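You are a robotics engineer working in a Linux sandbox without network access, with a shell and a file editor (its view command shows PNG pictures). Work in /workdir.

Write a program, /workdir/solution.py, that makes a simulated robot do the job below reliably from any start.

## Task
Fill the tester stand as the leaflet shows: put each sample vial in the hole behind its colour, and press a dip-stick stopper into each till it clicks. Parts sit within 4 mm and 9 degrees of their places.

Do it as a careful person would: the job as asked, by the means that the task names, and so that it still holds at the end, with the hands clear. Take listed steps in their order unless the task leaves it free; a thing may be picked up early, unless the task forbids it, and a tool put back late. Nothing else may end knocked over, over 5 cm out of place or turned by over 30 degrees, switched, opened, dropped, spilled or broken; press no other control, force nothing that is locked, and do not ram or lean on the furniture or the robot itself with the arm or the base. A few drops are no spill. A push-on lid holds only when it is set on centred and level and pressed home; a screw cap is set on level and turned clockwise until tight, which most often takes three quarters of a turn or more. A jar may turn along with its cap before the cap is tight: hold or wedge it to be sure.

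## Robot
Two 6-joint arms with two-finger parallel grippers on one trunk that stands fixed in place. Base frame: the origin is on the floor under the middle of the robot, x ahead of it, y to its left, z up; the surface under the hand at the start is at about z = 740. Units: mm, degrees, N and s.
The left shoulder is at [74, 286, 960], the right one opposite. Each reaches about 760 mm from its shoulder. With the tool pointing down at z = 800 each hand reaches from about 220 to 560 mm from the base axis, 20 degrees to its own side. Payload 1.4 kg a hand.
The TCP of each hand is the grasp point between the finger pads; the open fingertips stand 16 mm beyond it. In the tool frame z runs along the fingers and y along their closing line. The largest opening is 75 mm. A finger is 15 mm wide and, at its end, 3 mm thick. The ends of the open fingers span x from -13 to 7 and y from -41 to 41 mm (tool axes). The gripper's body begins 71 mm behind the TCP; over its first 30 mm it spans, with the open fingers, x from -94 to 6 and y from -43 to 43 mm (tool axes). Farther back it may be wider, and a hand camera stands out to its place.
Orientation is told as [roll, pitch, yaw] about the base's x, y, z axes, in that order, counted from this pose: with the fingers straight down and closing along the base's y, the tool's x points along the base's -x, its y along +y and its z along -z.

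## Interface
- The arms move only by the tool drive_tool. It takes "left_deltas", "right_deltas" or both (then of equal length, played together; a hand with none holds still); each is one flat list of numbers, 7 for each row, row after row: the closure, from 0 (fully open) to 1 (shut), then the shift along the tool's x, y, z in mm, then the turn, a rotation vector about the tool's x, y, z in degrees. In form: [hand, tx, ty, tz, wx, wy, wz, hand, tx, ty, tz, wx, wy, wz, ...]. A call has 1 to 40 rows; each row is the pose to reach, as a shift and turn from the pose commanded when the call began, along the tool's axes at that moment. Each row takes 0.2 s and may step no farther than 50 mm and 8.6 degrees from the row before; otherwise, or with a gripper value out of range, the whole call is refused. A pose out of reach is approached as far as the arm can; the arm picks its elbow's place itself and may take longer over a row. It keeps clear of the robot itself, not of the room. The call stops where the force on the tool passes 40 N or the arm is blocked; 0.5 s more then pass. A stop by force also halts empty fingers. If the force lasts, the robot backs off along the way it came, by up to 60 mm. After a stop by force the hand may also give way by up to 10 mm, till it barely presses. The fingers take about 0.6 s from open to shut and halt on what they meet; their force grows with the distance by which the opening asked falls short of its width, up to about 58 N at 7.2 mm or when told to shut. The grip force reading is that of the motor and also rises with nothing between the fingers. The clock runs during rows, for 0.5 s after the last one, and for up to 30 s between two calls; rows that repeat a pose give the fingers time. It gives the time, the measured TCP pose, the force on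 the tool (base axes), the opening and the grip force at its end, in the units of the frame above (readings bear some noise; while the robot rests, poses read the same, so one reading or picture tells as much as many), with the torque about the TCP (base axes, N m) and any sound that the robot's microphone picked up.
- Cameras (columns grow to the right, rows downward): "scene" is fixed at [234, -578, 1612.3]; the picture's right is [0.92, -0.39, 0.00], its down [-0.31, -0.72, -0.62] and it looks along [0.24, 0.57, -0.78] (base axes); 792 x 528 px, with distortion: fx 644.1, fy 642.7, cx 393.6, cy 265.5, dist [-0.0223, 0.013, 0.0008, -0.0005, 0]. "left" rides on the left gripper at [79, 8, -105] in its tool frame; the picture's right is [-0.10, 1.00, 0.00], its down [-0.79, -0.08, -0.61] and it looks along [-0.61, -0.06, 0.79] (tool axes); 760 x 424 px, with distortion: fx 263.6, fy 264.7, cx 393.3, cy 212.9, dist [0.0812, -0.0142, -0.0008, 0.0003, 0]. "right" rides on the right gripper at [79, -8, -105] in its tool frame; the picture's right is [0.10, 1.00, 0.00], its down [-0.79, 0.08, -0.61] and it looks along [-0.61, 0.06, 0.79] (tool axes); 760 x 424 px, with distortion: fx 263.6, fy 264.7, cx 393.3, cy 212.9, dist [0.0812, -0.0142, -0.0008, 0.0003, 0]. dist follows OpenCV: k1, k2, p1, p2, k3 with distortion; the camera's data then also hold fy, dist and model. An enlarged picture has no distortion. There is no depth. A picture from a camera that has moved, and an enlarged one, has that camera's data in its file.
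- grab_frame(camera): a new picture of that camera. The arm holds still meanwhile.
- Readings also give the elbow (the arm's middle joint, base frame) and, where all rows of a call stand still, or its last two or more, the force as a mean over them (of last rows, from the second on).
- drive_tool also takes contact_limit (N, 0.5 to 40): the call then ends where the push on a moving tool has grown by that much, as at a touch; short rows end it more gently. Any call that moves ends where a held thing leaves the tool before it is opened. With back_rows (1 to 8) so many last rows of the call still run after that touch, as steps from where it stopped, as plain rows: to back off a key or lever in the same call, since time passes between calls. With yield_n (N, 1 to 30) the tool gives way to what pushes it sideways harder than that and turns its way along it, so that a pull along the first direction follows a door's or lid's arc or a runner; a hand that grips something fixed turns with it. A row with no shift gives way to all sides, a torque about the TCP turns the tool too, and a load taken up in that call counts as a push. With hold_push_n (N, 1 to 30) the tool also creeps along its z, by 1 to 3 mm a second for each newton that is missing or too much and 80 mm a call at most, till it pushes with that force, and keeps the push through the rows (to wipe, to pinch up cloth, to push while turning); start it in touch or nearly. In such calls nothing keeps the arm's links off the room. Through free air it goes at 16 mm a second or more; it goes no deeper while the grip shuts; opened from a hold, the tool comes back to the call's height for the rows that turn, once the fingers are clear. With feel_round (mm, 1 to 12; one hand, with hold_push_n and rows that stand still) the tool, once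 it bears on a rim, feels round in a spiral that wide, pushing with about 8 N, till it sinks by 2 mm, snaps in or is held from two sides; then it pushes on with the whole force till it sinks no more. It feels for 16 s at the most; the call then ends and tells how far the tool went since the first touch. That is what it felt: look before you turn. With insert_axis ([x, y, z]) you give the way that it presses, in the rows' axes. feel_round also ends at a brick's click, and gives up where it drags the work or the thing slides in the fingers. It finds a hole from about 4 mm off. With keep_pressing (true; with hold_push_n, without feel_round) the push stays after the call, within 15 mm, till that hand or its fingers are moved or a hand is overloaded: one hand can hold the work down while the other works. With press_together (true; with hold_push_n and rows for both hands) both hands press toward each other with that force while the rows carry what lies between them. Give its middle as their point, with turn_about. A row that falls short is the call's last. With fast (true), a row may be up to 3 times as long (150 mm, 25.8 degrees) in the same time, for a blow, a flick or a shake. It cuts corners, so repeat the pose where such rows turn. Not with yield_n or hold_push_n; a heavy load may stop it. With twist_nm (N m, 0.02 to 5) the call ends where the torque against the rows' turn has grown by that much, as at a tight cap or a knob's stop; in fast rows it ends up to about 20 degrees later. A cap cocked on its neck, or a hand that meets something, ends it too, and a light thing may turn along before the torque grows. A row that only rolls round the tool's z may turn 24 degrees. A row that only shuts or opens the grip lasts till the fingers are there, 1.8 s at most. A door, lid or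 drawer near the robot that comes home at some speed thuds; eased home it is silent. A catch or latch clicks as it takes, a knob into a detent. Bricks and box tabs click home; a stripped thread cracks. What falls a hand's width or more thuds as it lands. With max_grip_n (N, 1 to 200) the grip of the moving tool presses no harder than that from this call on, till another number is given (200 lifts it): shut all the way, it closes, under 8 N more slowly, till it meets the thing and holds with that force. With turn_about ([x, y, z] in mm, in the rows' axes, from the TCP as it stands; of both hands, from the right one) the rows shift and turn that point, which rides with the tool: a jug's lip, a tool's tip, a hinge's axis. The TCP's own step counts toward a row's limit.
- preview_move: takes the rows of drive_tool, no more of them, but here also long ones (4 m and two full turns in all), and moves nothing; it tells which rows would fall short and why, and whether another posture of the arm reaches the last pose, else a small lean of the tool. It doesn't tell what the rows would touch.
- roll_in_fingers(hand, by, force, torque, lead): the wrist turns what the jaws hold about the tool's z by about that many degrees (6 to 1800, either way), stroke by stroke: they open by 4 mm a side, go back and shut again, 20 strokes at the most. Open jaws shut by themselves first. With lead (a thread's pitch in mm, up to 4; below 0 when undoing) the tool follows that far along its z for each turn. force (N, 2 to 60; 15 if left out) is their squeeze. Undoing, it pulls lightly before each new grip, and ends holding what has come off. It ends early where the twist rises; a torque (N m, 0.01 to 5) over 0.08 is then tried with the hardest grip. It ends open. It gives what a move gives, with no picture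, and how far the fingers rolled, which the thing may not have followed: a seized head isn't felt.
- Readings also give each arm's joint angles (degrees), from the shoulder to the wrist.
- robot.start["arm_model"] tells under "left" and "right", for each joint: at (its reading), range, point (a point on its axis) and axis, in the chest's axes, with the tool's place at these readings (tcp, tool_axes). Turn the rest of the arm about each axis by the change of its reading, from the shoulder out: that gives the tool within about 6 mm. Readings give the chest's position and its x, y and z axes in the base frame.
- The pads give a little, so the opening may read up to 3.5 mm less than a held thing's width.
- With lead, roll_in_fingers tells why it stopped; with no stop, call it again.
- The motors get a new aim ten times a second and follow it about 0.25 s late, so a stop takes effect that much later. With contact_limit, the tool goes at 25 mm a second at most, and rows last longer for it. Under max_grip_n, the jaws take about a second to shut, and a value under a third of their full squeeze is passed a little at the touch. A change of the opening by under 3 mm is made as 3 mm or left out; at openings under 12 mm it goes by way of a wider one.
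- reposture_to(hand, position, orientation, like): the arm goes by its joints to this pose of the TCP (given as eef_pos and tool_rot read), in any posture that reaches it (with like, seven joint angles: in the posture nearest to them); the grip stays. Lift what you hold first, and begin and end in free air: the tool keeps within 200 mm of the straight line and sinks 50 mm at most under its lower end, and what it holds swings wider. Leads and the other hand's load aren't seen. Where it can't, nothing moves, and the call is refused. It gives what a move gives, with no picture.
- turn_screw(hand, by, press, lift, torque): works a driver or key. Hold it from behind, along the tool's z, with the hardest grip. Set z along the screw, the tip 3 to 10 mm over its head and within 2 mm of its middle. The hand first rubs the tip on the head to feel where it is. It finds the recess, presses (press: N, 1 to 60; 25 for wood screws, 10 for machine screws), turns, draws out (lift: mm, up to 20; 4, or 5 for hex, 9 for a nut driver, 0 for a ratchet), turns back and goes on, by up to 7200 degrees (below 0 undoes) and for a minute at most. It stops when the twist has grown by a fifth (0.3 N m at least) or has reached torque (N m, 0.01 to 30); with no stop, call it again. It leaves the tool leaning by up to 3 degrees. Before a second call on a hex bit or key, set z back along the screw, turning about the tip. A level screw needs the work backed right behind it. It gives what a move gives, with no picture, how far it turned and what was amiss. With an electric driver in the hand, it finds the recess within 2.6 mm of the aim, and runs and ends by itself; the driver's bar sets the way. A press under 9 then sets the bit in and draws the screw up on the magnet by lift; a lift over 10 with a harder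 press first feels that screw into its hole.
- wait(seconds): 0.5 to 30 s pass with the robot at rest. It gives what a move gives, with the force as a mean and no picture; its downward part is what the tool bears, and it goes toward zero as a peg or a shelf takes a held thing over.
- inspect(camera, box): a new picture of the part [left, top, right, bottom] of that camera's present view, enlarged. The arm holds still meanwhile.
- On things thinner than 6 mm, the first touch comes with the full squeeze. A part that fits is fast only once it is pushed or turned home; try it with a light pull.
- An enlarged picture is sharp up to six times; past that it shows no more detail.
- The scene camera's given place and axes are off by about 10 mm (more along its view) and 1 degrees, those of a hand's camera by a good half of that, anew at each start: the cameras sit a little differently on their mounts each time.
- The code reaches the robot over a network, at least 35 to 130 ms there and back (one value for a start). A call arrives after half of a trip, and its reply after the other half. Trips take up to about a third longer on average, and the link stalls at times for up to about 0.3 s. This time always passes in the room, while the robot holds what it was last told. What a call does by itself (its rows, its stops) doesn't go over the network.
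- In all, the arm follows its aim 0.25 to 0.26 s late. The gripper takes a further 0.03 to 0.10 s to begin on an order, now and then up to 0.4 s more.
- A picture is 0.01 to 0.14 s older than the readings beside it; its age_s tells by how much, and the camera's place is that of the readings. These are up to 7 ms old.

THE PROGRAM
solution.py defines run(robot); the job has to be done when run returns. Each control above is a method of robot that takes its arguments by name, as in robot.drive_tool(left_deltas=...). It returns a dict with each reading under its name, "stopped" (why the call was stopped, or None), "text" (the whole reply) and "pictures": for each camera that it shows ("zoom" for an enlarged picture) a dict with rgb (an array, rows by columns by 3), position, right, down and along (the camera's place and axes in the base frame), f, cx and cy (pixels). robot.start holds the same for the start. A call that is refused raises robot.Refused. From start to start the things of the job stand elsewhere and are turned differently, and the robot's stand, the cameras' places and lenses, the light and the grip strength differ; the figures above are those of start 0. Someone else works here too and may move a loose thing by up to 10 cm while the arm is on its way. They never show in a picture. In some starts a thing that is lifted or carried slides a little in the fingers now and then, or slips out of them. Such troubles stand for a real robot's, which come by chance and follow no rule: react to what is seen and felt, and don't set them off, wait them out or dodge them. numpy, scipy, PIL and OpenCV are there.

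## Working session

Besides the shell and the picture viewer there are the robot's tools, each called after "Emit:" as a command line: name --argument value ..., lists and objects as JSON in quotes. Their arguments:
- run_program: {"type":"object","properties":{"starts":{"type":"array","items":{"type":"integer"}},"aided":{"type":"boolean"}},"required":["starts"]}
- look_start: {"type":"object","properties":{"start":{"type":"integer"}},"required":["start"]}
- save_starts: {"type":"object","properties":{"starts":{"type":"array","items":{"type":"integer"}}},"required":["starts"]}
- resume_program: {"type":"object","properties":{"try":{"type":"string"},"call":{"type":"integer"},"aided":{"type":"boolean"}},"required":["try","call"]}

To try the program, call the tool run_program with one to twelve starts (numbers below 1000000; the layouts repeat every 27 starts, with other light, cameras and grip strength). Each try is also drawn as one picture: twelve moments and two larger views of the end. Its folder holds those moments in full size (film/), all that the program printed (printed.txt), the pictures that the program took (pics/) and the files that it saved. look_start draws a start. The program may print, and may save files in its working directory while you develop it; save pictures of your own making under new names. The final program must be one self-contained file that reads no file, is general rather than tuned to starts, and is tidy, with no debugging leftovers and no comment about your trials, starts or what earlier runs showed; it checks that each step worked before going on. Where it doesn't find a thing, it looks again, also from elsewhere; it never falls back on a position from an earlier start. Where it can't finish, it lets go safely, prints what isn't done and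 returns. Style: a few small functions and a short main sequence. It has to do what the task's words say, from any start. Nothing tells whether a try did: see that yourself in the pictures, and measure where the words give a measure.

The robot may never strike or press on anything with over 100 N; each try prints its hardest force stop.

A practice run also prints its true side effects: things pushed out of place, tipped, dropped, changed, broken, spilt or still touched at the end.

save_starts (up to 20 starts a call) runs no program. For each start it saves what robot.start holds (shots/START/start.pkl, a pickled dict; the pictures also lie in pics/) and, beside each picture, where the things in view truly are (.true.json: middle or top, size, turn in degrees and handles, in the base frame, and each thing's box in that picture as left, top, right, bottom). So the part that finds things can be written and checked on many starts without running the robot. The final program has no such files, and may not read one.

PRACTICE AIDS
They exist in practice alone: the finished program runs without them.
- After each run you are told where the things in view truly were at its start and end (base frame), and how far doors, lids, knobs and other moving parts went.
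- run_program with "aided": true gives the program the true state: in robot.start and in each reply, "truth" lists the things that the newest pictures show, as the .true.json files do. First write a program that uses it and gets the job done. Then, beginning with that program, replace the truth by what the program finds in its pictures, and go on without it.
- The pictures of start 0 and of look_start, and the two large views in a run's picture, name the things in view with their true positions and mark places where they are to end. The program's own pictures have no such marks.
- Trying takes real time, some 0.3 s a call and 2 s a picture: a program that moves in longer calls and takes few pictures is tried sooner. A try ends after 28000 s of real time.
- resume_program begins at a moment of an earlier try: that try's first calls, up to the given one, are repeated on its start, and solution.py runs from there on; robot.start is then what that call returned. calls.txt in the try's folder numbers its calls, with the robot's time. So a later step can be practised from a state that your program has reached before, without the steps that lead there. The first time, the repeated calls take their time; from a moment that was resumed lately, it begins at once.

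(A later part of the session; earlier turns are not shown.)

Emit:
run_program --starts '[762157,234255,913806,742499,571627,396971,421733,527360,983631,629681,345580,657223]'

```text
start 762157: the program ran to its end; ended at 537 s after 429 calls; force stops 0; side effects: none; picture: runs/067_start762157/film.png
truly, at the start (base frame, mm): marble tester stand middle [555.0, 32.0, 753.0], turned -75.0 degrees; pink sample vial middle [500.0, 255.0, 768.0], turned -76.0 degrees; green sample vial middle [473.0, 209.0, 768.0], turned -76.0 degrees; yellow sample vial middle [491.0, 292.0, 768.0], turned -76.0 degrees; purple sample vial middle [454.0, 283.0, 768.0], turned -76.0 degrees; orange sample vial middle [509.0, 218.0, 768.0], turned -76.0 degrees; blue sample vial middle [463.0, 246.0, 768.0], turned -76.0 degrees; dip-stick stopper middle [469.0, -135.0, 772.0], turned -86.0 degrees; dip-stick stopper middle [471.0, -172.0, 772.0], turned -86.0 degrees; dip-stick stopper middle [474.0, -210.0, 772.0], turned -86.0 degrees; dip-stick stopper middle [507.0, -132.0, 772.0], turned -86.0 degrees; dip-stick stopper middle [509.0, -170.0, 772.0], turned -86.0 degrees; dip-stick stopper middle [512.0, -208.0, 772.0], turned -86.0 degrees; yellow roll-on bottle middle [495.0, -410.0, 773.0], turned -90.0 degrees; purple roll-on bottle middle [495.0, -354.0, 773.0], turned -90.0 degrees; blue roll-on bottle middle [495.0, -298.0, 773.0], turned -90.0 degrees
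truly, at the end (base frame, mm): marble tester stand middle [555.0, 32.0, 753.0], turned -75.0 degrees; pink sample vial middle [542.0, 116.0, 771.0], turned -92.0 degrees; green sample vial middle [551.0, 84.0, 771.0], turned -90.0 degrees; yellow sample vial middle [560.0, 51.0, 771.0], turned -101.0 degrees; purple sample vial middle [569.0, 18.0, 771.0], turned -99.0 degrees; orange sample vial middle [578.0, -15.0, 771.0], turned -98.0 degrees; blue sample vial middle [587.0, -47.0, 771.0], turned -103.0 degrees; dip-stick stopper middle [560.0, 51.0, 781.0], turned -73.0 degrees; dip-stick stopper middle [551.0, 84.0, 781.0], turned -66.0 degrees; dip-stick stopper middle [542.0, 116.0, 781.0], turned -58.0 degrees; dip-stick stopper middle [587.0, -47.0, 781.0], turned -82.0 degrees; dip-stick stopper middle [578.0, -15.0, 781.0], turned -73.0 degrees; dip-stick stopper middle [569.0, 18.0, 781.0], turned -66.0 degrees; purple roll-on bottle middle [495.0, -354.0, 773.0], turned -90.0 degrees; yellow roll-on bottle middle [495.0, -410.0, 773.0], turned -90.0 degrees; blue roll-on bottle middle [495.0, -298.0, 773.0], turned -90.0 degrees

start 234255: the program ran to its end; ended at 495 s after 414 calls; force stops 0; side effects: none; picture: runs/067_start234255/film.png
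truly, at the start (base frame, mm): marble tester stand middle [545.0, -69.0, 753.0], turned 22.0 degrees; pink sample vial middle [534.0, 103.0, 768.0], turned -92.0 degrees; green sample vial middle [495.0, 66.0, 768.0], turned -92.0 degrees; yellow sample vial middle [535.0, 141.0, 768.0], turned -92.0 degrees; purple sample vial middle [497.0, 142.0, 768.0], turned -92.0 degrees; orange sample vial middle [533.0, 65.0, 768.0], turned -92.0 degrees; blue sample vial middle [496.0, 104.0, 768.0], turned -92.0 degrees; dip-stick stopper middle [545.0, -193.0, 772.0], turned -82.0 degrees; dip-stick stopper middle [550.0, -231.0, 772.0], turned -82.0 degrees; dip-stick stopper middle [555.0, -269.0, 772.0], turned -82.0 degrees; dip-stick stopper middle [583.0, -188.0, 772.0], turned -82.0 degrees; dip-stick stopper middle [588.0, -226.0, 772.0], turned -82.0 degrees; dip-stick stopper middle [593.0, -263.0, 772.0], turned -82.0 degrees; vial block middle [515.0, 103.0, 748.0], turned -92.0 degrees; stopper block middle [569.0, -228.0, 763.0], turned -82.0 degrees; blue roll-on bottle middle [495.0, -448.0, 773.0], turned -90.0 degrees
truly, at the end (base frame, mm): marble tester stand middle [545.0, -69.0, 753.0], turned 22.0 degrees; pink sample vial middle [463.0, -92.0, 771.0], turned -114.0 degrees; green sample vial middle [494.0, -80.0, 771.0], turned -104.0 degrees; yellow sample vial middle [525.0, -67.0, 771.0], turned -110.0 degrees; purple sample vial middle [556.0, -54.0, 771.0], turned -107.0 degrees; orange sample vial middle [589.0, -40.0, 771.0], turned -99.0 degrees; blue sample vial middle [620.0, -27.0, 771.0], turned -110.0 degrees; dip-stick stopper middle [589.0, -40.0, 781.0], turned -69.0 degrees; dip-stick stopper middle [620.0, -27.0, 781.0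], turned -65.0 degrees; dip-stick stopper middle [556.0, -54.0, 781.0], turned -59.0 degrees; dip-stick stopper middle [494.0, -80.0, 781.0], turned -67.0 degrees; dip-stick stopper middle [525.0, -67.0, 781.0], turned -64.0 degrees; dip-stick stopper middle [463.0, -92.0, 781.0], turned -58.0 degrees; blue roll-on bottle middle [495.0, -448.0, 773.0], turned -90.0 degrees; purple roll-on bottle middle [495.0, -504.0, 773.0], turned -90.0 degrees; red roll-on bottle middle [555.0, -448.0, 773.0], turned -90.0 degrees

start 913806: the program ran to its end; ended at 516 s after 434 calls; force stops 0; side effects: none; picture: runs/067_start913806/film.png
truly, at the start (base frame, mm): marble tester stand middle [561.0, 58.0, 753.0], turned -17.0 degrees; pink sample vial middle [533.0, 255.0, 768.0], turned -68.0 degrees; green sample vial middle [512.0, 206.0, 768.0], turned -68.0 degrees; yellow sample vial middle [519.0, 291.0, 768.0], turned -68.0 degrees; purple sample vial middle [484.0, 277.0, 768.0], turned -68.0 degrees; orange sample vial middle [547.0, 220.0, 768.0], turned -68.0 degrees; blue sample vial middle [498.0, 241.0, 768.0], turned -68.0 degrees; dip-stick stopper middle [505.0, -89.0, 772.0], turned -97.0 degrees; dip-stick stopper middle [501.0, -127.0, 772.0], turned -97.0 degrees; dip-stick stopper middle [496.0, -164.0, 772.0], turned -97.0 degrees; dip-stick stopper middle [543.0, -93.0, 772.0], turned -97.0 degrees; dip-stick stopper middle [538.0, -131.0, 772.0], turned -97.0 degrees; dip-stick stopper middle [534.0, -169.0, 772.0], turned -97.0 degrees; yellow roll-on bottle middle [545.0, -410.0, 773.0], turned -90.0 degrees; purple roll-on bottle middle [545.0, -354.0, 773.0], turned -90.0 degrees; blue roll-on bottle middle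 [545.0, -298.0, 773.0], turned -90.0 degrees
truly, at the end (base frame, mm): marble tester stand middle [561.0, 58.0, 753.0], turned -17.0 degrees; pink sample vial middle [483.0, 93.0, 771.0], turned -89.0 degrees; green sample vial middle [515.0, 83.0, 771.0], turned -81.0 degrees; yellow sample vial middle [548.0, 73.0, 771.0], turned -93.0 degrees; purple sample vial middle [580.0, 62.0, 771.0], turned -90.0 degrees; orange sample vial middle [612.0, 52.0, 771.0], turned -83.0 degrees; blue sample vial middle [644.0, 42.0, 771.0], turned -85.0 degrees; dip-stick stopper middle [644.0, 42.0, 781.0], turned -79.0 degrees; dip-stick stopper middle [612.0, 52.0, 781.0], turned -76.0 degrees; dip-stick stopper middle [548.0, 73.0, 781.0], turned -77.0 degrees; dip-stick stopper middle [580.0, 62.0, 781.0], turned -82.0 degrees; dip-stick stopper middle [483.0, 93.0, 781.0], turned -74.0 degrees; dip-stick stopper middle [515.0, 83.0, 781.0], turned -73.0 degrees; purple roll-on bottle middle [545.0, -354.0, 773.0], turned -90.0 degrees; yellow roll-on bottle middle [545.0, -410.0, 773.0], turned -90.0 degrees; blue roll-on bottle middle [545.0, -298.0, 773.0], turned -90.0 degrees

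start 742499: the program ran to its end; ended at 515 s after 405 calls; force stops 0; side effects: none; picture: runs/067_start742499/film.png
truly, at the start (base frame, mm): marble tester stand middle [514.0, 97.0, 753.0], turned -147.0 degrees; pink sample vial middle [462.0, 287.0, 768.0], turned -125.0 degrees; green sample vial middle [409.0, 278.0, 768.0], turned -125.0 degrees; yellow sample vial middle [484.0, 318.0, 768.0], turned -125.0 degrees; purple sample vial middle [453.0, 340.0, 768.0], turned -125.0 degrees; orange sample vial middle [440.0, 256.0, 768.0], turned -125.0 degrees; blue sample vial middle [431.0, 309.0, 768.0], turned -125.0 degrees; dip-stick stopper middle [477.0, -58.0, 772.0], turned -59.0 degrees; dip-stick stopper middle [497.0, -91.0, 772.0], turned -59.0 degrees; dip-stick stopper middle [517.0, -123.0, 772.0], turned -59.0 degrees; dip-stick stopper middle [510.0, -38.0, 772.0], turned -59.0 degrees; dip-stick stopper middle [529.0, -71.0, 772.0], turned -59.0 degrees; dip-stick stopper middle [549.0, -103.0, 772.0], turned -59.0 degrees; vial block middle [446.0, 298.0, 748.0], turned -125.0 degrees; yellow roll-on bottle middle [495.0, -360.0, 773.0], turned -90.0 degrees; purple roll-on bottle middle [495.0, -304.0, 773.0], turned -90.0 degrees
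truly, at the end (base frame, mm): marble tester stand middle [515.0, 97.0, 753.0], turned -147.0 degrees; pink sample vial middle [590.0, 136.0, 771.0], turned -120.0 degrees; green sample vial middle [563.0, 117.0, 771.0], turned -141.0 degrees; yellow sample vial middle [535.0, 99.0, 771.0], turned -151.0 degrees; purple sample vial middle [506.0, 80.0, 771.0], turned -158.0 degrees; orange sample vial middle [477.0, 62.0, 771.0], turned -148.0 degrees; blue sample vial middle [449.0, 43.0, 771.0], turned -161.0 degrees; dip-stick stopper middle [590.0, 136.0, 781.0], turned -35.0 degrees; dip-stick stopper middle [535.0, 99.0, 781.0], turned -44.0 degrees; dip-stick stopper middle [506.0, 80.0, 781.0], turned -40.0 degrees; dip-stick stopper middle [563.0, 117.0, 781.0], turned -44.0 degrees; dip-stick stopper middle [477.0, 62.0, 781.0], turned -44.0 degrees; dip-stick stopper middle [449.0, 43.0, 781.0], turned -39.0 degrees; vial block middle [445.0, 299.0, 748.0], turned -125.0 degrees; yellow roll-on bottle middle [495.0, -360.0, 773.0], turned -90.0 degrees; purple roll-on bottle middle [495.0, -304.0, 773.0], turned -90.0 degrees

start 571627: the program ran to its end; ended at 573 s after 460 calls; force stops 0; side effects: none; picture: runs/067_start571627/film.png
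truly, at the start (base frame, mm): marble tester stand middle [569.0, 20.0, 753.0], turned -20.0 degrees; pink sample vial middle [452.0, 203.0, 768.0], turned -118.0 degrees; green sample vial middle [400.0, 188.0, 768.0], turned -118.0 degrees; yellow sample vial middle [470.0, 236.0, 768.0], turned -118.0 degrees; purple sample vial middle [436.0, 254.0, 768.0], turned -118.0 degrees; orange sample vial middle [433.0, 169.0, 768.0], turned -118.0 degrees; blue sample vial middle [418.0, 221.0, 768.0], turned -118.0 degrees; dip-stick stopper middle [504.0, -131.0, 772.0], turned -84.0 degrees; dip-stick stopper middle [509.0, -169.0, 772.0], turned -84.0 degrees; dip-stick stopper middle [513.0, -207.0, 772.0], turned -84.0 degrees; dip-stick stopper middle [542.0, -127.0, 772.0], turned -84.0 degrees; dip-stick stopper middle [546.0, -165.0, 772.0], turned -84.0 degrees; dip-stick stopper middle [551.0, -202.0, 772.0], turned -84.0 degrees; yellow roll-on bottle middle [495.0, -410.0, 773.0], turned -90.0 degrees; purple roll-on bottle middle [495.0, -354.0, 773.0], turned -90.0 degrees; blue roll-on bottle middle [495.0, -298.0, 773.0], turned -90.0 degrees
truly, at the end (base frame, mm): marble tester stand middle [555.0, 6.0, 753.0], turned -21.0 degrees; pink sample vial middle [478.0, 45.0, 771.0], turned -138.0 degrees; green sample vial middle [510.0, 34.0, 771.0], turned -133.0 degrees; yellow sample vial middle [542.0, 21.0, 771.0], turned -139.0 degrees; purple sample vial middle [574.0, 10.0, 771.0], turned -141.0 degrees; orange sample vial middle [606.0, -3.0, 771.0], turned -131.0 degrees; blue sample vial middle [637.0, -14.0, 771.0], turned -148.0 degrees; dip-stick stopper middle [574.0, 10.0, 781.0], turned -73.0 degrees; dip-stick stopper middle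 [606.0, -3.0, 781.0], turned -71.0 degrees; dip-stick stopper middle [637.0, -14.0, 781.0], turned -70.0 degrees; dip-stick stopper middle [478.0, 45.0, 781.0], turned -64.0 degrees; dip-stick stopper middle [510.0, 34.0, 781.0], turned -63.0 degrees; dip-stick stopper middle [542.0, 21.0, 781.0], turned -61.0 degrees; purple roll-on bottle middle [495.0, -354.0, 773.0], turned -90.0 degrees; yellow roll-on bottle middle [495.0, -410.0, 773.0], turned -90.0 degrees; blue roll-on bottle middle [495.0, -298.0, 773.0], turned -90.0 degrees

start 396971: the program ran to its end; ended at 511 s after 430 calls; force stops 0; side effects: none; picture: runs/067_start396971/film.png
truly, at the start (base frame, mm): marble tester stand middle [440.0, -88.0, 753.0], turned -145.0 degrees; pink sample vial middle [572.0, 131.0, 768.0], turned -95.0 degrees; green sample vial middle [531.0, 96.0, 768.0], turned -95.0 degrees; yellow sample vial middle [576.0, 168.0, 768.0], turned -95.0 degrees; purple sample vial middle [538.0, 172.0, 768.0], turned -95.0 degrees; orange sample vial middle [569.0, 93.0, 768.0], turned -95.0 degrees; blue sample vial middle [535.0, 134.0, 768.0], turned -95.0 degrees; dip-stick stopper middle [370.0, -225.0, 772.0], turned -80.0 degrees; dip-stick stopper middle [376.0, -263.0, 772.0], turned -80.0 degrees; dip-stick stopper middle [383.0, -300.0, 772.0], turned -80.0 degrees; dip-stick stopper middle [407.0, -219.0, 772.0], turned -80.0 degrees; dip-stick stopper middle [414.0, -256.0, 772.0], turned -80.0 degrees; dip-stick stopper middle [420.0, -294.0, 772.0], turned -80.0 degrees; stopper block middle [395.0, -260.0, 763.0], turned -80.0 degrees; blue roll-on bottle middle [445.0, -398.0, 773.0], turned -90.0 degrees; red roll-on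 bottle middle [505.0, -398.0, 773.0], turned -90.0 degrees
truly, at the end (base frame, mm): marble tester stand middle [440.0, -88.0, 753.0], turned -145.0 degrees; pink sample vial middle [516.0, -47.0, 771.0], turned -113.0 degrees; green sample vial middle [488.0, -66.0, 771.0], turned -112.0 degrees; yellow sample vial middle [460.0, -85.0, 771.0], turned -124.0 degrees; purple sample vial middle [433.0, -105.0, 771.0], turned -126.0 degrees; orange sample vial middle [405.0, -124.0, 771.0], turned -124.0 degrees; blue sample vial middle [377.0, -144.0, 771.0], turned -128.0 degrees; dip-stick stopper middle [516.0, -47.0, 781.0], turned -65.0 degrees; dip-stick stopper middle [488.0, -66.0, 781.0], turned -59.0 degrees; dip-stick stopper middle [460.0, -85.0, 781.0], turned -53.0 degrees; dip-stick stopper middle [433.0, -105.0, 781.0], turned -66.0 degrees; dip-stick stopper middle [405.0, -124.0, 781.0], turned -61.0 degrees; dip-stick stopper middle [377.0, -144.0, 781.0], turned -56.0 degrees; stopper block middle [394.0, -260.0, 763.0], turned -80.0 degrees; blue roll-on bottle middle [445.0, -398.0, 773.0], turned -90.0 degrees; purple roll-on bottle middle [445.0, -454.0, 773.0], turned -90.0 degrees

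start 421733: the program ran to its end; ended at 585 s after 491 calls; force stops 0; side effects: none; picture: runs/067_start421733/film.png
truly, at the start (base frame, mm): marble tester stand middle [530.0, 13.0, 753.0], turned -109.0 degrees; pink sample vial middle [398.0, 152.0, 768.0], turned -62.0 degrees; green sample vial middle [382.0, 100.0, 768.0], turned -62.0 degrees; yellow sample vial middle [380.0, 185.0, 768.0], turned -62.0 degrees; purple sample vial middle [346.0, 167.0, 768.0], turned -62.0 degrees; orange sample vial middle [416.0, 118.0, 768.0], turned -62.0 degrees; blue sample vial middle [364.0, 134.0, 768.0], turned -62.0 degrees; dip-stick stopper middle [530.0, -158.0, 772.0], turned -77.0 degrees; dip-stick stopper middle [538.0, -195.0, 772.0], turned -77.0 degrees; dip-stick stopper middle [534.0, -256.0, 772.0], turned 33.0 degrees; dip-stick stopper middle [567.0, -149.0, 772.0], turned -77.0 degrees; dip-stick stopper middle [576.0, -186.0, 772.0], turned -77.0 degrees; dip-stick stopper middle [584.0, -224.0, 772.0], turned -77.0 degrees; vial block middle [381.0, 143.0, 748.0], turned -62.0 degrees; yellow roll-on bottle middle [445.0, -460.0, 773.0], turned -90.0 degrees; purple roll-on bottle middle [445.0, -404.0, 773.0], turned -90.0 degrees
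truly, at the end (base frame, mm): marble tester stand middle [530.0, 13.0, 753.0], turned -109.0 degrees; pink sample vial middle [566.0, 90.0, 771.0], turned -62.0 degrees; green sample vial middle [555.0, 58.0, 771.0], turned -57.0 degrees; yellow sample vial middle [544.0, 25.0, 771.0], turned -72.0 degrees; purple sample vial middle [534.0, -7.0, 771.0], turned -71.0 degrees; orange sample vial middle [523.0, -39.0, 771.0], turned -71.0 degrees; blue sample vial middle [512.0, -71.0, 771.0], turned -75.0 degrees; dip-stick stopper middle [523.0, -39.0, 781.0], turned -65.0 degrees; dip-stick stopper middle [534.0, -7.0, 781.0], turned -57.0 degrees; dip-stick stopper middle [512.0, -71.0, 781.0], turned 28.0 degrees; dip-stick stopper middle [544.0, 25.0, 781.0], turned -59.0 degrees; dip-stick stopper middle [555.0, 58.0, 781.0], turned -53.0 degrees; dip-stick stopper middle [566.0, 90.0, 781.0], turned -47.0 degrees; blue roll-on bottle middle [445.0, -348.0, 773.0], turned -90.0 degrees; purple roll-on bottle middle [445.0, -404.0, 773.0], turned -90.0 degrees; yellow roll-on bottle middle [445.0, -460.0, 773.0], turned -90.0 degrees

start 527360: the program ran to its end; ended at 519 s after 416 calls; force stops 0; side effects: none; picture: runs/067_start527360/film.png
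truly, at the start (base frame, mm): marble tester stand middle [469.0, -7.0, 753.0], turned 136.0 degrees; pink sample vial middle [570.0, 200.0, 768.0], turned -55.0 degrees; green sample vial middle [560.0, 147.0, 768.0], turned -55.0 degrees; yellow sample vial middle [548.0, 231.0, 768.0], turned -55.0 degrees; purple sample vial middle [517.0, 209.0, 768.0], turned -55.0 degrees; orange sample vial middle [591.0, 169.0, 768.0], turned -55.0 degrees; blue sample vial middle [538.0, 178.0, 768.0], turned -55.0 degrees; dip-stick stopper middle [578.0, -169.0, 772.0], turned -111.0 degrees; dip-stick stopper middle [565.0, -204.0, 772.0], turned -111.0 degrees; dip-stick stopper middle [552.0, -240.0, 772.0], turned -111.0 degrees; dip-stick stopper middle [614.0, -182.0, 772.0], turned -111.0 degrees; dip-stick stopper middle [601.0, -218.0, 772.0], turned -111.0 degrees; dip-stick stopper middle [587.0, -253.0, 772.0], turned -111.0 degrees; yellow roll-on bottle middle [445.0, -460.0, 773.0], turned -90.0 degrees; purple roll-on bottle middle [445.0, -404.0, 773.0], turned -90.0 degrees; blue roll-on bottle middle [445.0, -348.0, 773.0], turned -90.0 degrees
truly, at the end (base frame, mm): marble tester stand middle [469.0, -7.0, 753.0], turned 136.0 degrees; pink sample vial middle [523.0, -73.0, 771.0], turned -80.0 degrees; green sample vial middle [498.0, -50.0, 771.0], turned -76.0 degrees; yellow sample vial middle [474.0, -26.0, 771.0], turned -86.0 degrees; purple sample vial middle [450.0, -3.0, 771.0], turned -80.0 degrees; orange sample vial middle [425.0, 22.0, 771.0], turned -78.0 degrees; blue sample vial middle [401.0, 45.0, 771.0], turned -75.0 degrees; dip-stick stopper middle [450.0, -3.0, 781.0], turned -87.0 degrees; dip-stick stopper middle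 [498.0, -50.0, 781.0], turned -97.0 degrees; dip-stick stopper middle [523.0, -73.0, 781.0], turned -93.0 degrees; dip-stick stopper middle [401.0, 45.0, 781.0], turned -78.0 degrees; dip-stick stopper middle [425.0, 22.0, 781.0], turned -83.0 degrees; dip-stick stopper middle [474.0, -26.0, 781.0], turned -82.0 degrees; blue roll-on bottle middle [445.0, -348.0, 773.0], turned -90.0 degrees; purple roll-on bottle middle [445.0, -404.0, 773.0], turned -90.0 degrees; yellow roll-on bottle middle [445.0, -460.0, 773.0], turned -90.0 degrees

start 983631: the program ran to its end; ended at 542 s after 438 calls; force stops 0; side effects: none; picture: runs/067_start983631/film.png
truly, at the start (base frame, mm): marble tester stand middle [531.0, 71.0, 753.0], turned 173.0 degrees; pink sample vial middle [537.0, 235.0, 768.0], turned -90.0 degrees; green sample vial middle [499.0, 197.0, 768.0], turned -90.0 degrees; yellow sample vial middle [537.0, 273.0, 768.0], turned -90.0 degrees; purple sample vial middle [499.0, 273.0, 768.0], turned -90.0 degrees; orange sample vial middle [537.0, 197.0, 768.0], turned -90.0 degrees; blue sample vial middle [499.0, 235.0, 768.0], turned -90.0 degrees; dip-stick stopper middle [539.0, -83.0, 772.0], turned -128.0 degrees; dip-stick stopper middle [516.0, -113.0, 772.0], turned -128.0 degrees; dip-stick stopper middle [492.0, -143.0, 772.0], turned -128.0 degrees; dip-stick stopper middle [569.0, -107.0, 772.0], turned -128.0 degrees; dip-stick stopper middle [546.0, -137.0, 772.0], turned -128.0 degrees; dip-stick stopper middle [522.0, -167.0, 772.0], turned -128.0 degrees; vial block middle [518.0, 235.0, 748.0], turned -90.0 degrees; yellow roll-on bottle middle [445.0, -410.0, 773.0], turned -90.0 degrees; purple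 roll-on bottle middle [445.0, -354.0, 773.0], turned -90.0 degrees
truly, at the end (base frame, mm): marble tester stand middle [531.0, 71.0, 753.0], turned 173.0 degrees; pink sample vial middle [613.0, 50.0, 771.0], turned -106.0 degrees; green sample vial middle [580.0, 55.0, 771.0], turned -100.0 degrees; yellow sample vial middle [547.0, 59.0, 771.0], turned -113.0 degrees; purple sample vial middle [513.0, 64.0, 771.0], turned -114.0 degrees; orange sample vial middle [479.0, 68.0, 771.0], turned -106.0 degrees; blue sample vial middle [445.0, 72.0, 771.0], turned -111.0 degrees; dip-stick stopper middle [613.0, 50.0, 781.0], turned -113.0 degrees; dip-stick stopper middle [513.0, 64.0, 781.0], turned -111.0 degrees; dip-stick stopper middle [580.0, 55.0, 781.0], turned -111.0 degrees; dip-stick stopper middle [445.0, 72.0, 781.0], turned -99.0 degrees; dip-stick stopper middle [479.0, 68.0, 781.0], turned -106.0 degrees; dip-stick stopper middle [547.0, 59.0, 781.0], turned -108.0 degrees; purple roll-on bottle middle [445.0, -354.0, 773.0], turned -90.0 degrees; yellow roll-on bottle middle [445.0, -410.0, 773.0], turned -90.0 degrees; blue roll-on bottle middle [445.0, -298.0, 773.0], turned -90.0 degrees

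start 629681: the program ran to its end; ended at 545 s after 474 calls; force stops 0; side effects: none; picture: runs/067_start629681/film.png
truly, at the start (base frame, mm): marble tester stand middle [496.0, 33.0, 753.0], turned -150.0 degrees; pink sample vial middle [515.0, 245.0, 768.0], turned -99.0 degrees; green sample vial middle [471.0, 213.0, 768.0], turned -99.0 degrees; yellow sample vial middle [521.0, 282.0, 768.0], turned -99.0 degrees; purple sample vial middle [483.0, 288.0, 768.0], turned -99.0 degrees; orange sample vial middle [508.0, 207.0, 768.0], turned -99.0 degrees; blue sample vial middle [477.0, 251.0, 768.0], turned -99.0 degrees; dip-stick stopper middle [525.0, -138.0, 772.0], turned -77.0 degrees; dip-stick stopper middle [534.0, -175.0, 772.0], turned -77.0 degrees; dip-stick stopper middle [542.0, -212.0, 772.0], turned -77.0 degrees; dip-stick stopper middle [563.0, -130.0, 772.0], turned -77.0 degrees; dip-stick stopper middle [571.0, -167.0, 772.0], turned -77.0 degrees; dip-stick stopper middle [579.0, -204.0, 772.0], turned -77.0 degrees; yellow roll-on bottle middle [445.0, -410.0, 773.0], turned -90.0 degrees; purple roll-on bottle middle [445.0, -354.0, 773.0], turned -90.0 degrees; blue roll-on bottle middle [445.0, -298.0, 773.0], turned -90.0 degrees
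truly, at the end (base frame, mm): marble tester stand middle [495.0, 33.0, 753.0], turned -150.0 degrees; pink sample vial middle [573.0, 67.0, 771.0], turned -117.0 degrees; green sample vial middle [544.0, 50.0, 771.0], turned -115.0 degrees; yellow sample vial middle [515.0, 32.0, 771.0], turned -132.0 degrees; purple sample vial middle [485.0, 15.0, 771.0], turned -133.0 degrees; orange sample vial middle [456.0, -2.0, 771.0], turned -123.0 degrees; blue sample vial middle [426.0, -19.0, 771.0], turned -133.0 degrees; dip-stick stopper middle [515.0, 32.0, 781.0], turned -62.0 degrees; dip-stick stopper middle [573.0, 67.0, 781.0], turned -56.0 degrees; dip-stick stopper middle [544.0, 50.0, 781.0], turned -51.0 degrees; dip-stick stopper middle [426.0, -19.0, 781.0], turned -59.0 degrees; dip-stick stopper middle [485.0, 15.0, 781.0], turned -55.0 degrees; dip-stick stopper middle [456.0, -2.0, 781.0], turned -49.0 degrees; purple roll-on bottle middle [445.0, -354.0, 773.0], turned -90.0 degrees; yellow roll-on bottle middle [445.0, -410.0, 773.0], turned -90.0 degrees; blue roll-on bottle middle [445.0, -298.0, 773.0], turned -90.0 degrees

start 345580: the program ran to its end; ended at 521 s after 418 calls; force stops 0; side effects: none; picture: runs/067_start345580/film.png
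truly, at the start (base frame, mm): marble tester stand middle [472.0, -40.0, 753.0], turned -60.0 degrees; pink sample vial middle [515.0, 172.0, 768.0], turned -119.0 degrees; green sample vial middle [464.0, 157.0, 768.0], turned -119.0 degrees; yellow sample vial middle [534.0, 205.0, 768.0], turned -119.0 degrees; purple sample vial middle [500.0, 223.0, 768.0], turned -119.0 degrees; orange sample vial middle [497.0, 139.0, 768.0], turned -119.0 degrees; blue sample vial middle [482.0, 190.0, 768.0], turned -119.0 degrees; dip-stick stopper middle [500.0, -216.0, 772.0], turned -84.0 degrees; dip-stick stopper middle [504.0, -254.0, 772.0], turned -84.0 degrees; dip-stick stopper middle [508.0, -292.0, 772.0], turned -84.0 degrees; dip-stick stopper middle [538.0, -212.0, 772.0], turned -84.0 degrees; dip-stick stopper middle [542.0, -250.0, 772.0], turned -84.0 degrees; dip-stick stopper middle [546.0, -288.0, 772.0], turned -84.0 degrees; purple roll-on bottle middle [445.0, -454.0, 773.0], turned -90.0 degrees; yellow roll-on bottle middle [445.0, -510.0, 773.0], turned -90.0 degrees; blue roll-on bottle middle [445.0, -398.0, 773.0], turned -90.0 degrees
truly, at the end (base frame, mm): marble tester stand middle [472.0, -40.0, 753.0], turned -60.0 degrees; pink sample vial middle [438.0, 38.0, 771.0], turned -143.0 degrees; green sample vial middle [455.0, 9.0, 771.0], turned -150.0 degrees; yellow sample vial middle [471.0, -20.0, 771.0], turned -146.0 degrees; purple sample vial middle [489.0, -50.0, 771.0], turned -149.0 degrees; orange sample vial middle [505.0, -79.0, 771.0], turned -138.0 degrees; blue sample vial middle [522.0, -109.0, 771.0], turned -149.0 degrees; dip-stick stopper middle [505.0, -79.0, 781.0], turned -68.0 degrees; dip-stick stopper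 middle [438.0, 38.0, 781.0], turned -48.0 degrees; dip-stick stopper middle [522.0, -109.0, 781.0], turned -62.0 degrees; dip-stick stopper middle [471.0, -20.0, 781.0], turned -62.0 degrees; dip-stick stopper middle [489.0, -50.0, 781.0], turned -60.0 degrees; dip-stick stopper middle [455.0, 9.0, 781.0], turned -46.0 degrees; blue roll-on bottle middle [445.0, -398.0, 773.0], turned -90.0 degrees; purple roll-on bottle middle [445.0, -454.0, 773.0], turned -90.0 degrees; yellow roll-on bottle middle [445.0, -510.0, 773.0], turned -90.0 degrees

start 657223: the program ran to its end; ended at 505 s after 452 calls; force stops 0; side effects: none; picture: runs/067_start657223/film.png
truly, at the start (base frame, mm): marble tester stand middle [518.0, -22.0, 753.0], turned -152.0 degrees; pink sample vial middle [505.0, 189.0, 768.0], turned -54.0 degrees; green sample vial middle [496.0, 136.0, 768.0], turned -54.0 degrees; yellow sample vial middle [483.0, 219.0, 768.0], turned -54.0 degrees; purple sample vial middle [452.0, 197.0, 768.0], turned -54.0 degrees; orange sample vial middle [527.0, 158.0, 768.0], turned -54.0 degrees; blue sample vial middle [474.0, 166.0, 768.0], turned -54.0 degrees; dip-stick stopper middle [486.0, -144.0, 772.0], turned -112.0 degrees; dip-stick stopper middle [472.0, -179.0, 772.0], turned -112.0 degrees; dip-stick stopper middle [458.0, -214.0, 772.0], turned -112.0 degrees; dip-stick stopper middle [522.0, -158.0, 772.0], turned -112.0 degrees; dip-stick stopper middle [507.0, -193.0, 772.0], turned -112.0 degrees; dip-stick stopper middle [493.0, -228.0, 772.0], turned -112.0 degrees; stopper block middle [490.0, -186.0, 763.0], turned -112.0 degrees; blue roll-on bottle middle [495.0, -398.0, 773.0], turned -90.0 degrees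; red roll-on bottle middle [555.0, -398.0, 773.0], turned -90.0 degrees
truly, at the end (base frame, mm): marble tester stand middle [518.0, -22.0, 753.0], turned -152.0 degrees; pink sample vial middle [597.0, 9.0, 771.0], turned -68.0 degrees; green sample vial middle [568.0, -7.0, 771.0], turned -65.0 degrees; yellow sample vial middle [537.0, -23.0, 771.0], turned -77.0 degrees; purple sample vial middle [508.0, -40.0, 771.0], turned -68.0 degrees; orange sample vial middle [477.0, -55.0, 771.0], turned -76.0 degrees; blue sample vial middle [447.0, -71.0, 771.0], turned -82.0 degrees; dip-stick stopper middle [508.0, -40.0, 781.0], turned -104.0 degrees; dip-stick stopper middle [568.0, -7.0, 781.0], turned -98.0 degrees; dip-stick stopper middle [597.0, 9.0, 781.0], turned -94.0 degrees; dip-stick stopper middle [447.0, -71.0, 781.0], turned -98.0 degrees; dip-stick stopper middle [477.0, -55.0, 781.0], turned -95.0 degrees; dip-stick stopper middle [537.0, -23.0, 781.0], turned -91.0 degrees; blue roll-on bottle middle [495.0, -398.0, 773.0], turned -90.0 degrees; purple roll-on bottle middle [495.0, -454.0, 773.0], turned -90.0 degrees; yellow roll-on bottle middle [495.0, -510.0, 773.0], turned -90.0 degrees
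```

Emit:
run_program --starts '[11392,540063,116788]'

```text
start 11392: the program ran to its end; ended at 523 s after 412 calls; force stops 0; side effects: none; picture: runs/068_start11392/film.png
truly, at the start (base frame, mm): marble tester stand middle [511.0, -42.0, 753.0], turned -80.0 degrees; pink sample vial middle [544.0, 182.0, 768.0], turned -103.0 degrees; green sample vial middle [498.0, 154.0, 768.0], turned -103.0 degrees; yellow sample vial middle [553.0, 219.0, 768.0], turned -103.0 degrees; purple sample vial middle [516.0, 228.0, 768.0], turned -103.0 degrees; orange sample vial middle [535.0, 145.0, 768.0], turned -103.0 degrees; blue sample vial middle [507.0, 191.0, 768.0], turned -103.0 degrees; dip-stick stopper middle [391.0, -211.0, 772.0], turned -72.0 degrees; dip-stick stopper middle [403.0, -247.0, 772.0], turned -72.0 degrees; dip-stick stopper middle [415.0, -284.0, 772.0], turned -72.0 degrees; dip-stick stopper middle [428.0, -200.0, 772.0], turned -72.0 degrees; dip-stick stopper middle [439.0, -236.0, 772.0], turned -72.0 degrees; dip-stick stopper middle [451.0, -272.0, 772.0], turned -72.0 degrees; yellow roll-on bottle middle [495.0, -510.0, 773.0], turned -90.0 degrees; purple roll-on bottle middle [495.0, -454.0, 773.0], turned -90.0 degrees; blue roll-on bottle middle [495.0, -398.0, 773.0], turned -90.0 degrees
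truly, at the end (base frame, mm): marble tester stand middle [511.0, -42.0, 753.0], turned -80.0 degrees; pink sample vial middle [506.0, 44.0, 771.0], turned -119.0 degrees; green sample vial middle [512.0, 10.0, 771.0], turned -116.0 degrees; yellow sample vial middle [518.0, -23.0, 771.0], turned -129.0 degrees; purple sample vial middle [524.0, -57.0, 771.0], turned -134.0 degrees; orange sample vial middle [530.0, -90.0, 771.0], turned -124.0 degrees; blue sample vial middle [536.0, -124.0, 771.0], turned -131.0 degrees; dip-stick stopper middle [506.0, 44.0, 781.0], turned -50.0 degrees; dip-stick stopper middle [512.0, 10.0, 781.0], turned -47.0 degrees; dip-stick stopper middle [518.0, -23.0, 781.0], turned -45.0 degrees; dip-stick stopper middle [524.0, -57.0, 781.0], turned -60.0 degrees; dip-stick stopper middle [530.0, -90.0, 781.0], turned -57.0 degrees; dip-stick stopper middle [536.0, -124.0, 781.0], turned -57.0 degrees; stopper block middle [421.0, -242.0, 763.0], turned -72.0 degrees; blue roll-on bottle middle [495.0, -398.0, 773.0], turned -90.0 degrees; purple roll-on bottle middle [495.0, -454.0, 773.0], turned -90.0 degrees

start 540063: the program ran to its end; ended at 599 s after 508 calls; force stops 0; side effects: none; picture: runs/068_start540063/film.png
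truly, at the start (base frame, mm): marble tester stand middle [575.0, 102.0, 753.0], turned -6.0 degrees; pink sample vial middle [586.0, 251.0, 768.0], turned -66.0 degrees; green sample vial middle [567.0, 200.0, 768.0], turned -66.0 degrees; yellow sample vial middle [571.0, 285.0, 768.0], turned -66.0 degrees; purple sample vial middle [536.0, 270.0, 768.0], turned -66.0 degrees; orange sample vial middle [602.0, 216.0, 768.0], turned -66.0 degrees; blue sample vial middle [552.0, 235.0, 768.0], turned -66.0 degrees; dip-stick stopper middle [483.0, -68.0, 772.0], turned -80.0 degrees; dip-stick stopper middle [489.0, -105.0, 772.0], turned -80.0 degrees; dip-stick stopper middle [496.0, -143.0, 772.0], turned -80.0 degrees; dip-stick stopper middle [520.0, -61.0, 772.0], turned -80.0 degrees; dip-stick stopper middle [527.0, -98.0, 772.0], turned -80.0 degrees; dip-stick stopper middle [534.0, -136.0, 772.0], turned -80.0 degrees; yellow roll-on bottle middle [495.0, -410.0, 773.0], turned -90.0 degrees; purple roll-on bottle middle [495.0, -354.0, 773.0], turned -90.0 degrees; blue roll-on bottle middle [495.0, -298.0, 773.0], turned -90.0 degrees
truly, at the end (base frame, mm): marble tester stand middle [560.0, 117.0, 753.0], turned -6.0 degrees; pink sample vial middle [477.0, 136.0, 771.0], turned -82.0 degrees; green sample vial middle [511.0, 133.0, 771.0], turned -75.0 degrees; yellow sample vial middle [545.0, 129.0, 771.0], turned -85.0 degrees; purple sample vial middle [578.0, 125.0, 771.0], turned -80.0 degrees; orange sample vial middle [612.0, 121.0, 771.0], turned -75.0 degrees; blue sample vial middle [646.0, 118.0, 771.0], turned -75.0 degrees; dip-stick stopper middle [646.0, 118.0, 781.0], turned -56.0 degrees; dip-stick stopper middle [578.0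, 125.0, 781.0], turned -62.0 degrees; dip-stick stopper middle [511.0, 133.0, 781.0], turned -55.0 degrees; dip-stick stopper middle [612.0, 121.0, 781.0], turned -61.0 degrees; dip-stick stopper middle [545.0, 129.0, 781.0], turned -65.0 degrees; dip-stick stopper middle [477.0, 136.0, 781.0], turned -53.0 degrees; purple roll-on bottle middle [495.0, -354.0, 773.0], turned -90.0 degrees; yellow roll-on bottle middle [495.0, -410.0, 773.0], turned -90.0 degrees; blue roll-on bottle middle [495.0, -298.0, 773.0], turned -90.0 degrees

start 116788: the program ran to its end; ended at 553 s after 414 calls; force stops 0; side effects: none; picture: runs/068_start116788/film.png
truly, at the start (base frame, mm): marble tester stand middle [530.0, -57.0, 753.0], turned -12.0 degrees; pink sample vial middle [590.0, 117.0, 768.0], turned -70.0 degrees; green sample vial middle [567.0, 68.0, 768.0], turned -70.0 degrees; yellow sample vial middle [576.0, 152.0, 768.0], turned -70.0 degrees; purple sample vial middle [541.0, 139.0, 768.0], turned -70.0 degrees; orange sample vial middle [603.0, 81.0, 768.0], turned -70.0 degrees; blue sample vial middle [554.0, 104.0, 768.0], turned -70.0 degrees; dip-stick stopper middle [461.0, -207.0, 772.0], turned -85.0 degrees; dip-stick stopper middle [465.0, -245.0, 772.0], turned -85.0 degrees; dip-stick stopper middle [468.0, -283.0, 772.0], turned -85.0 degrees; dip-stick stopper middle [499.0, -204.0, 772.0], turned -85.0 degrees; dip-stick stopper middle [503.0, -242.0, 772.0], turned -85.0 degrees; dip-stick stopper middle [506.0, -280.0, 772.0], turned -85.0 degrees; yellow roll-on bottle middle [545.0, -510.0, 773.0], turned -90.0 degrees; purple roll-on bottle middle [545.0, -454.0, 773.0], turned -90.0 degrees; blue roll-on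 bottle middle [545.0, -398.0, 773.0], turned -90.0 degrees
truly, at the end (base frame, mm): marble tester stand middle [530.0, -57.0, 753.0], turned -12.0 degrees; pink sample vial middle [449.0, -30.0, 771.0], turned -66.0 degrees; green sample vial middle [481.0, -37.0, 771.0], turned -82.0 degrees; yellow sample vial middle [515.0, -44.0, 771.0], turned -91.0 degrees; purple sample vial middle [548.0, -51.0, 771.0], turned -83.0 degrees; orange sample vial middle [581.0, -58.0, 771.0], turned -82.0 degrees; blue sample vial middle [615.0, -65.0, 771.0], turned -84.0 degrees; dip-stick stopper middle [548.0, -51.0, 781.0], turned -74.0 degrees; dip-stick stopper middle [615.0, -65.0, 781.0], turned -69.0 degrees; dip-stick stopper middle [581.0, -58.0, 781.0], turned -62.0 degrees; dip-stick stopper middle [449.0, -30.0, 781.0], turned -63.0 degrees; dip-stick stopper middle [481.0, -37.0, 781.0], turned -61.0 degrees; dip-stick stopper middle [515.0, -44.0, 781.0], turned -58.0 degrees; stopper block middle [484.0, -245.0, 763.0], turned -85.0 degrees; blue roll-on bottle middle [545.0, -398.0, 773.0], turned -90.0 degrees; purple roll-on bottle middle [545.0, -454.0, 773.0], turned -90.0 degrees
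```

```bash
cd /workdir && cmp solution.py solution_065.py && echo same; grep -cE "note\(|truth|pickle|open\(" solution.py; cat runs/065_*/printed.txt runs/067_*/printed.txt runs/068_*/printed.txt | wc -c; tail -32 solution.py
```

```text
same
0
0
    for _ in range(3):
        if norm(bench.stand.drawn) > 40:
            with suppress(Trouble):
                push_back(bench)
    if norm(bench.stand.drawn) > 50:
        raise Trouble("the stand is not back in its place")


def report(stand):
    for hole, colour in enumerate(COLOURS):
        if hole not in stand.filled:
            print(f"Not done: the {colour} vial and its stopper are not in place.")
        elif not stand.clicked.get(hole):
            print(f"Not done: no stopper has clicked into the {colour} vial.")


def run(robot):
    arms = Arm(robot, "left"), Arm(robot, "right")
    blocks = Block(Vial, 16, 5, 8.4, COLOURS), Block(Stopper, 46, 46, 6.1, ["white"] * 6)
    bench = SimpleNamespace(arms=arms, arm=arms[0], stand=Stand(), blocks=blocks)
    try:
        survey(bench)
        for _ in range(2):        # a second round makes good what the first left undone
            if len(bench.stand.clicked) < len(COLOURS):
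                place_vials(bench)
                place_stoppers(bench)
        return_stand(bench)
    except (Trouble, robot.Refused) as trouble:
        print(f"Stopped: {trouble}.")
    for arm in arms:
        arm.park()
    report(bench.stand)
```

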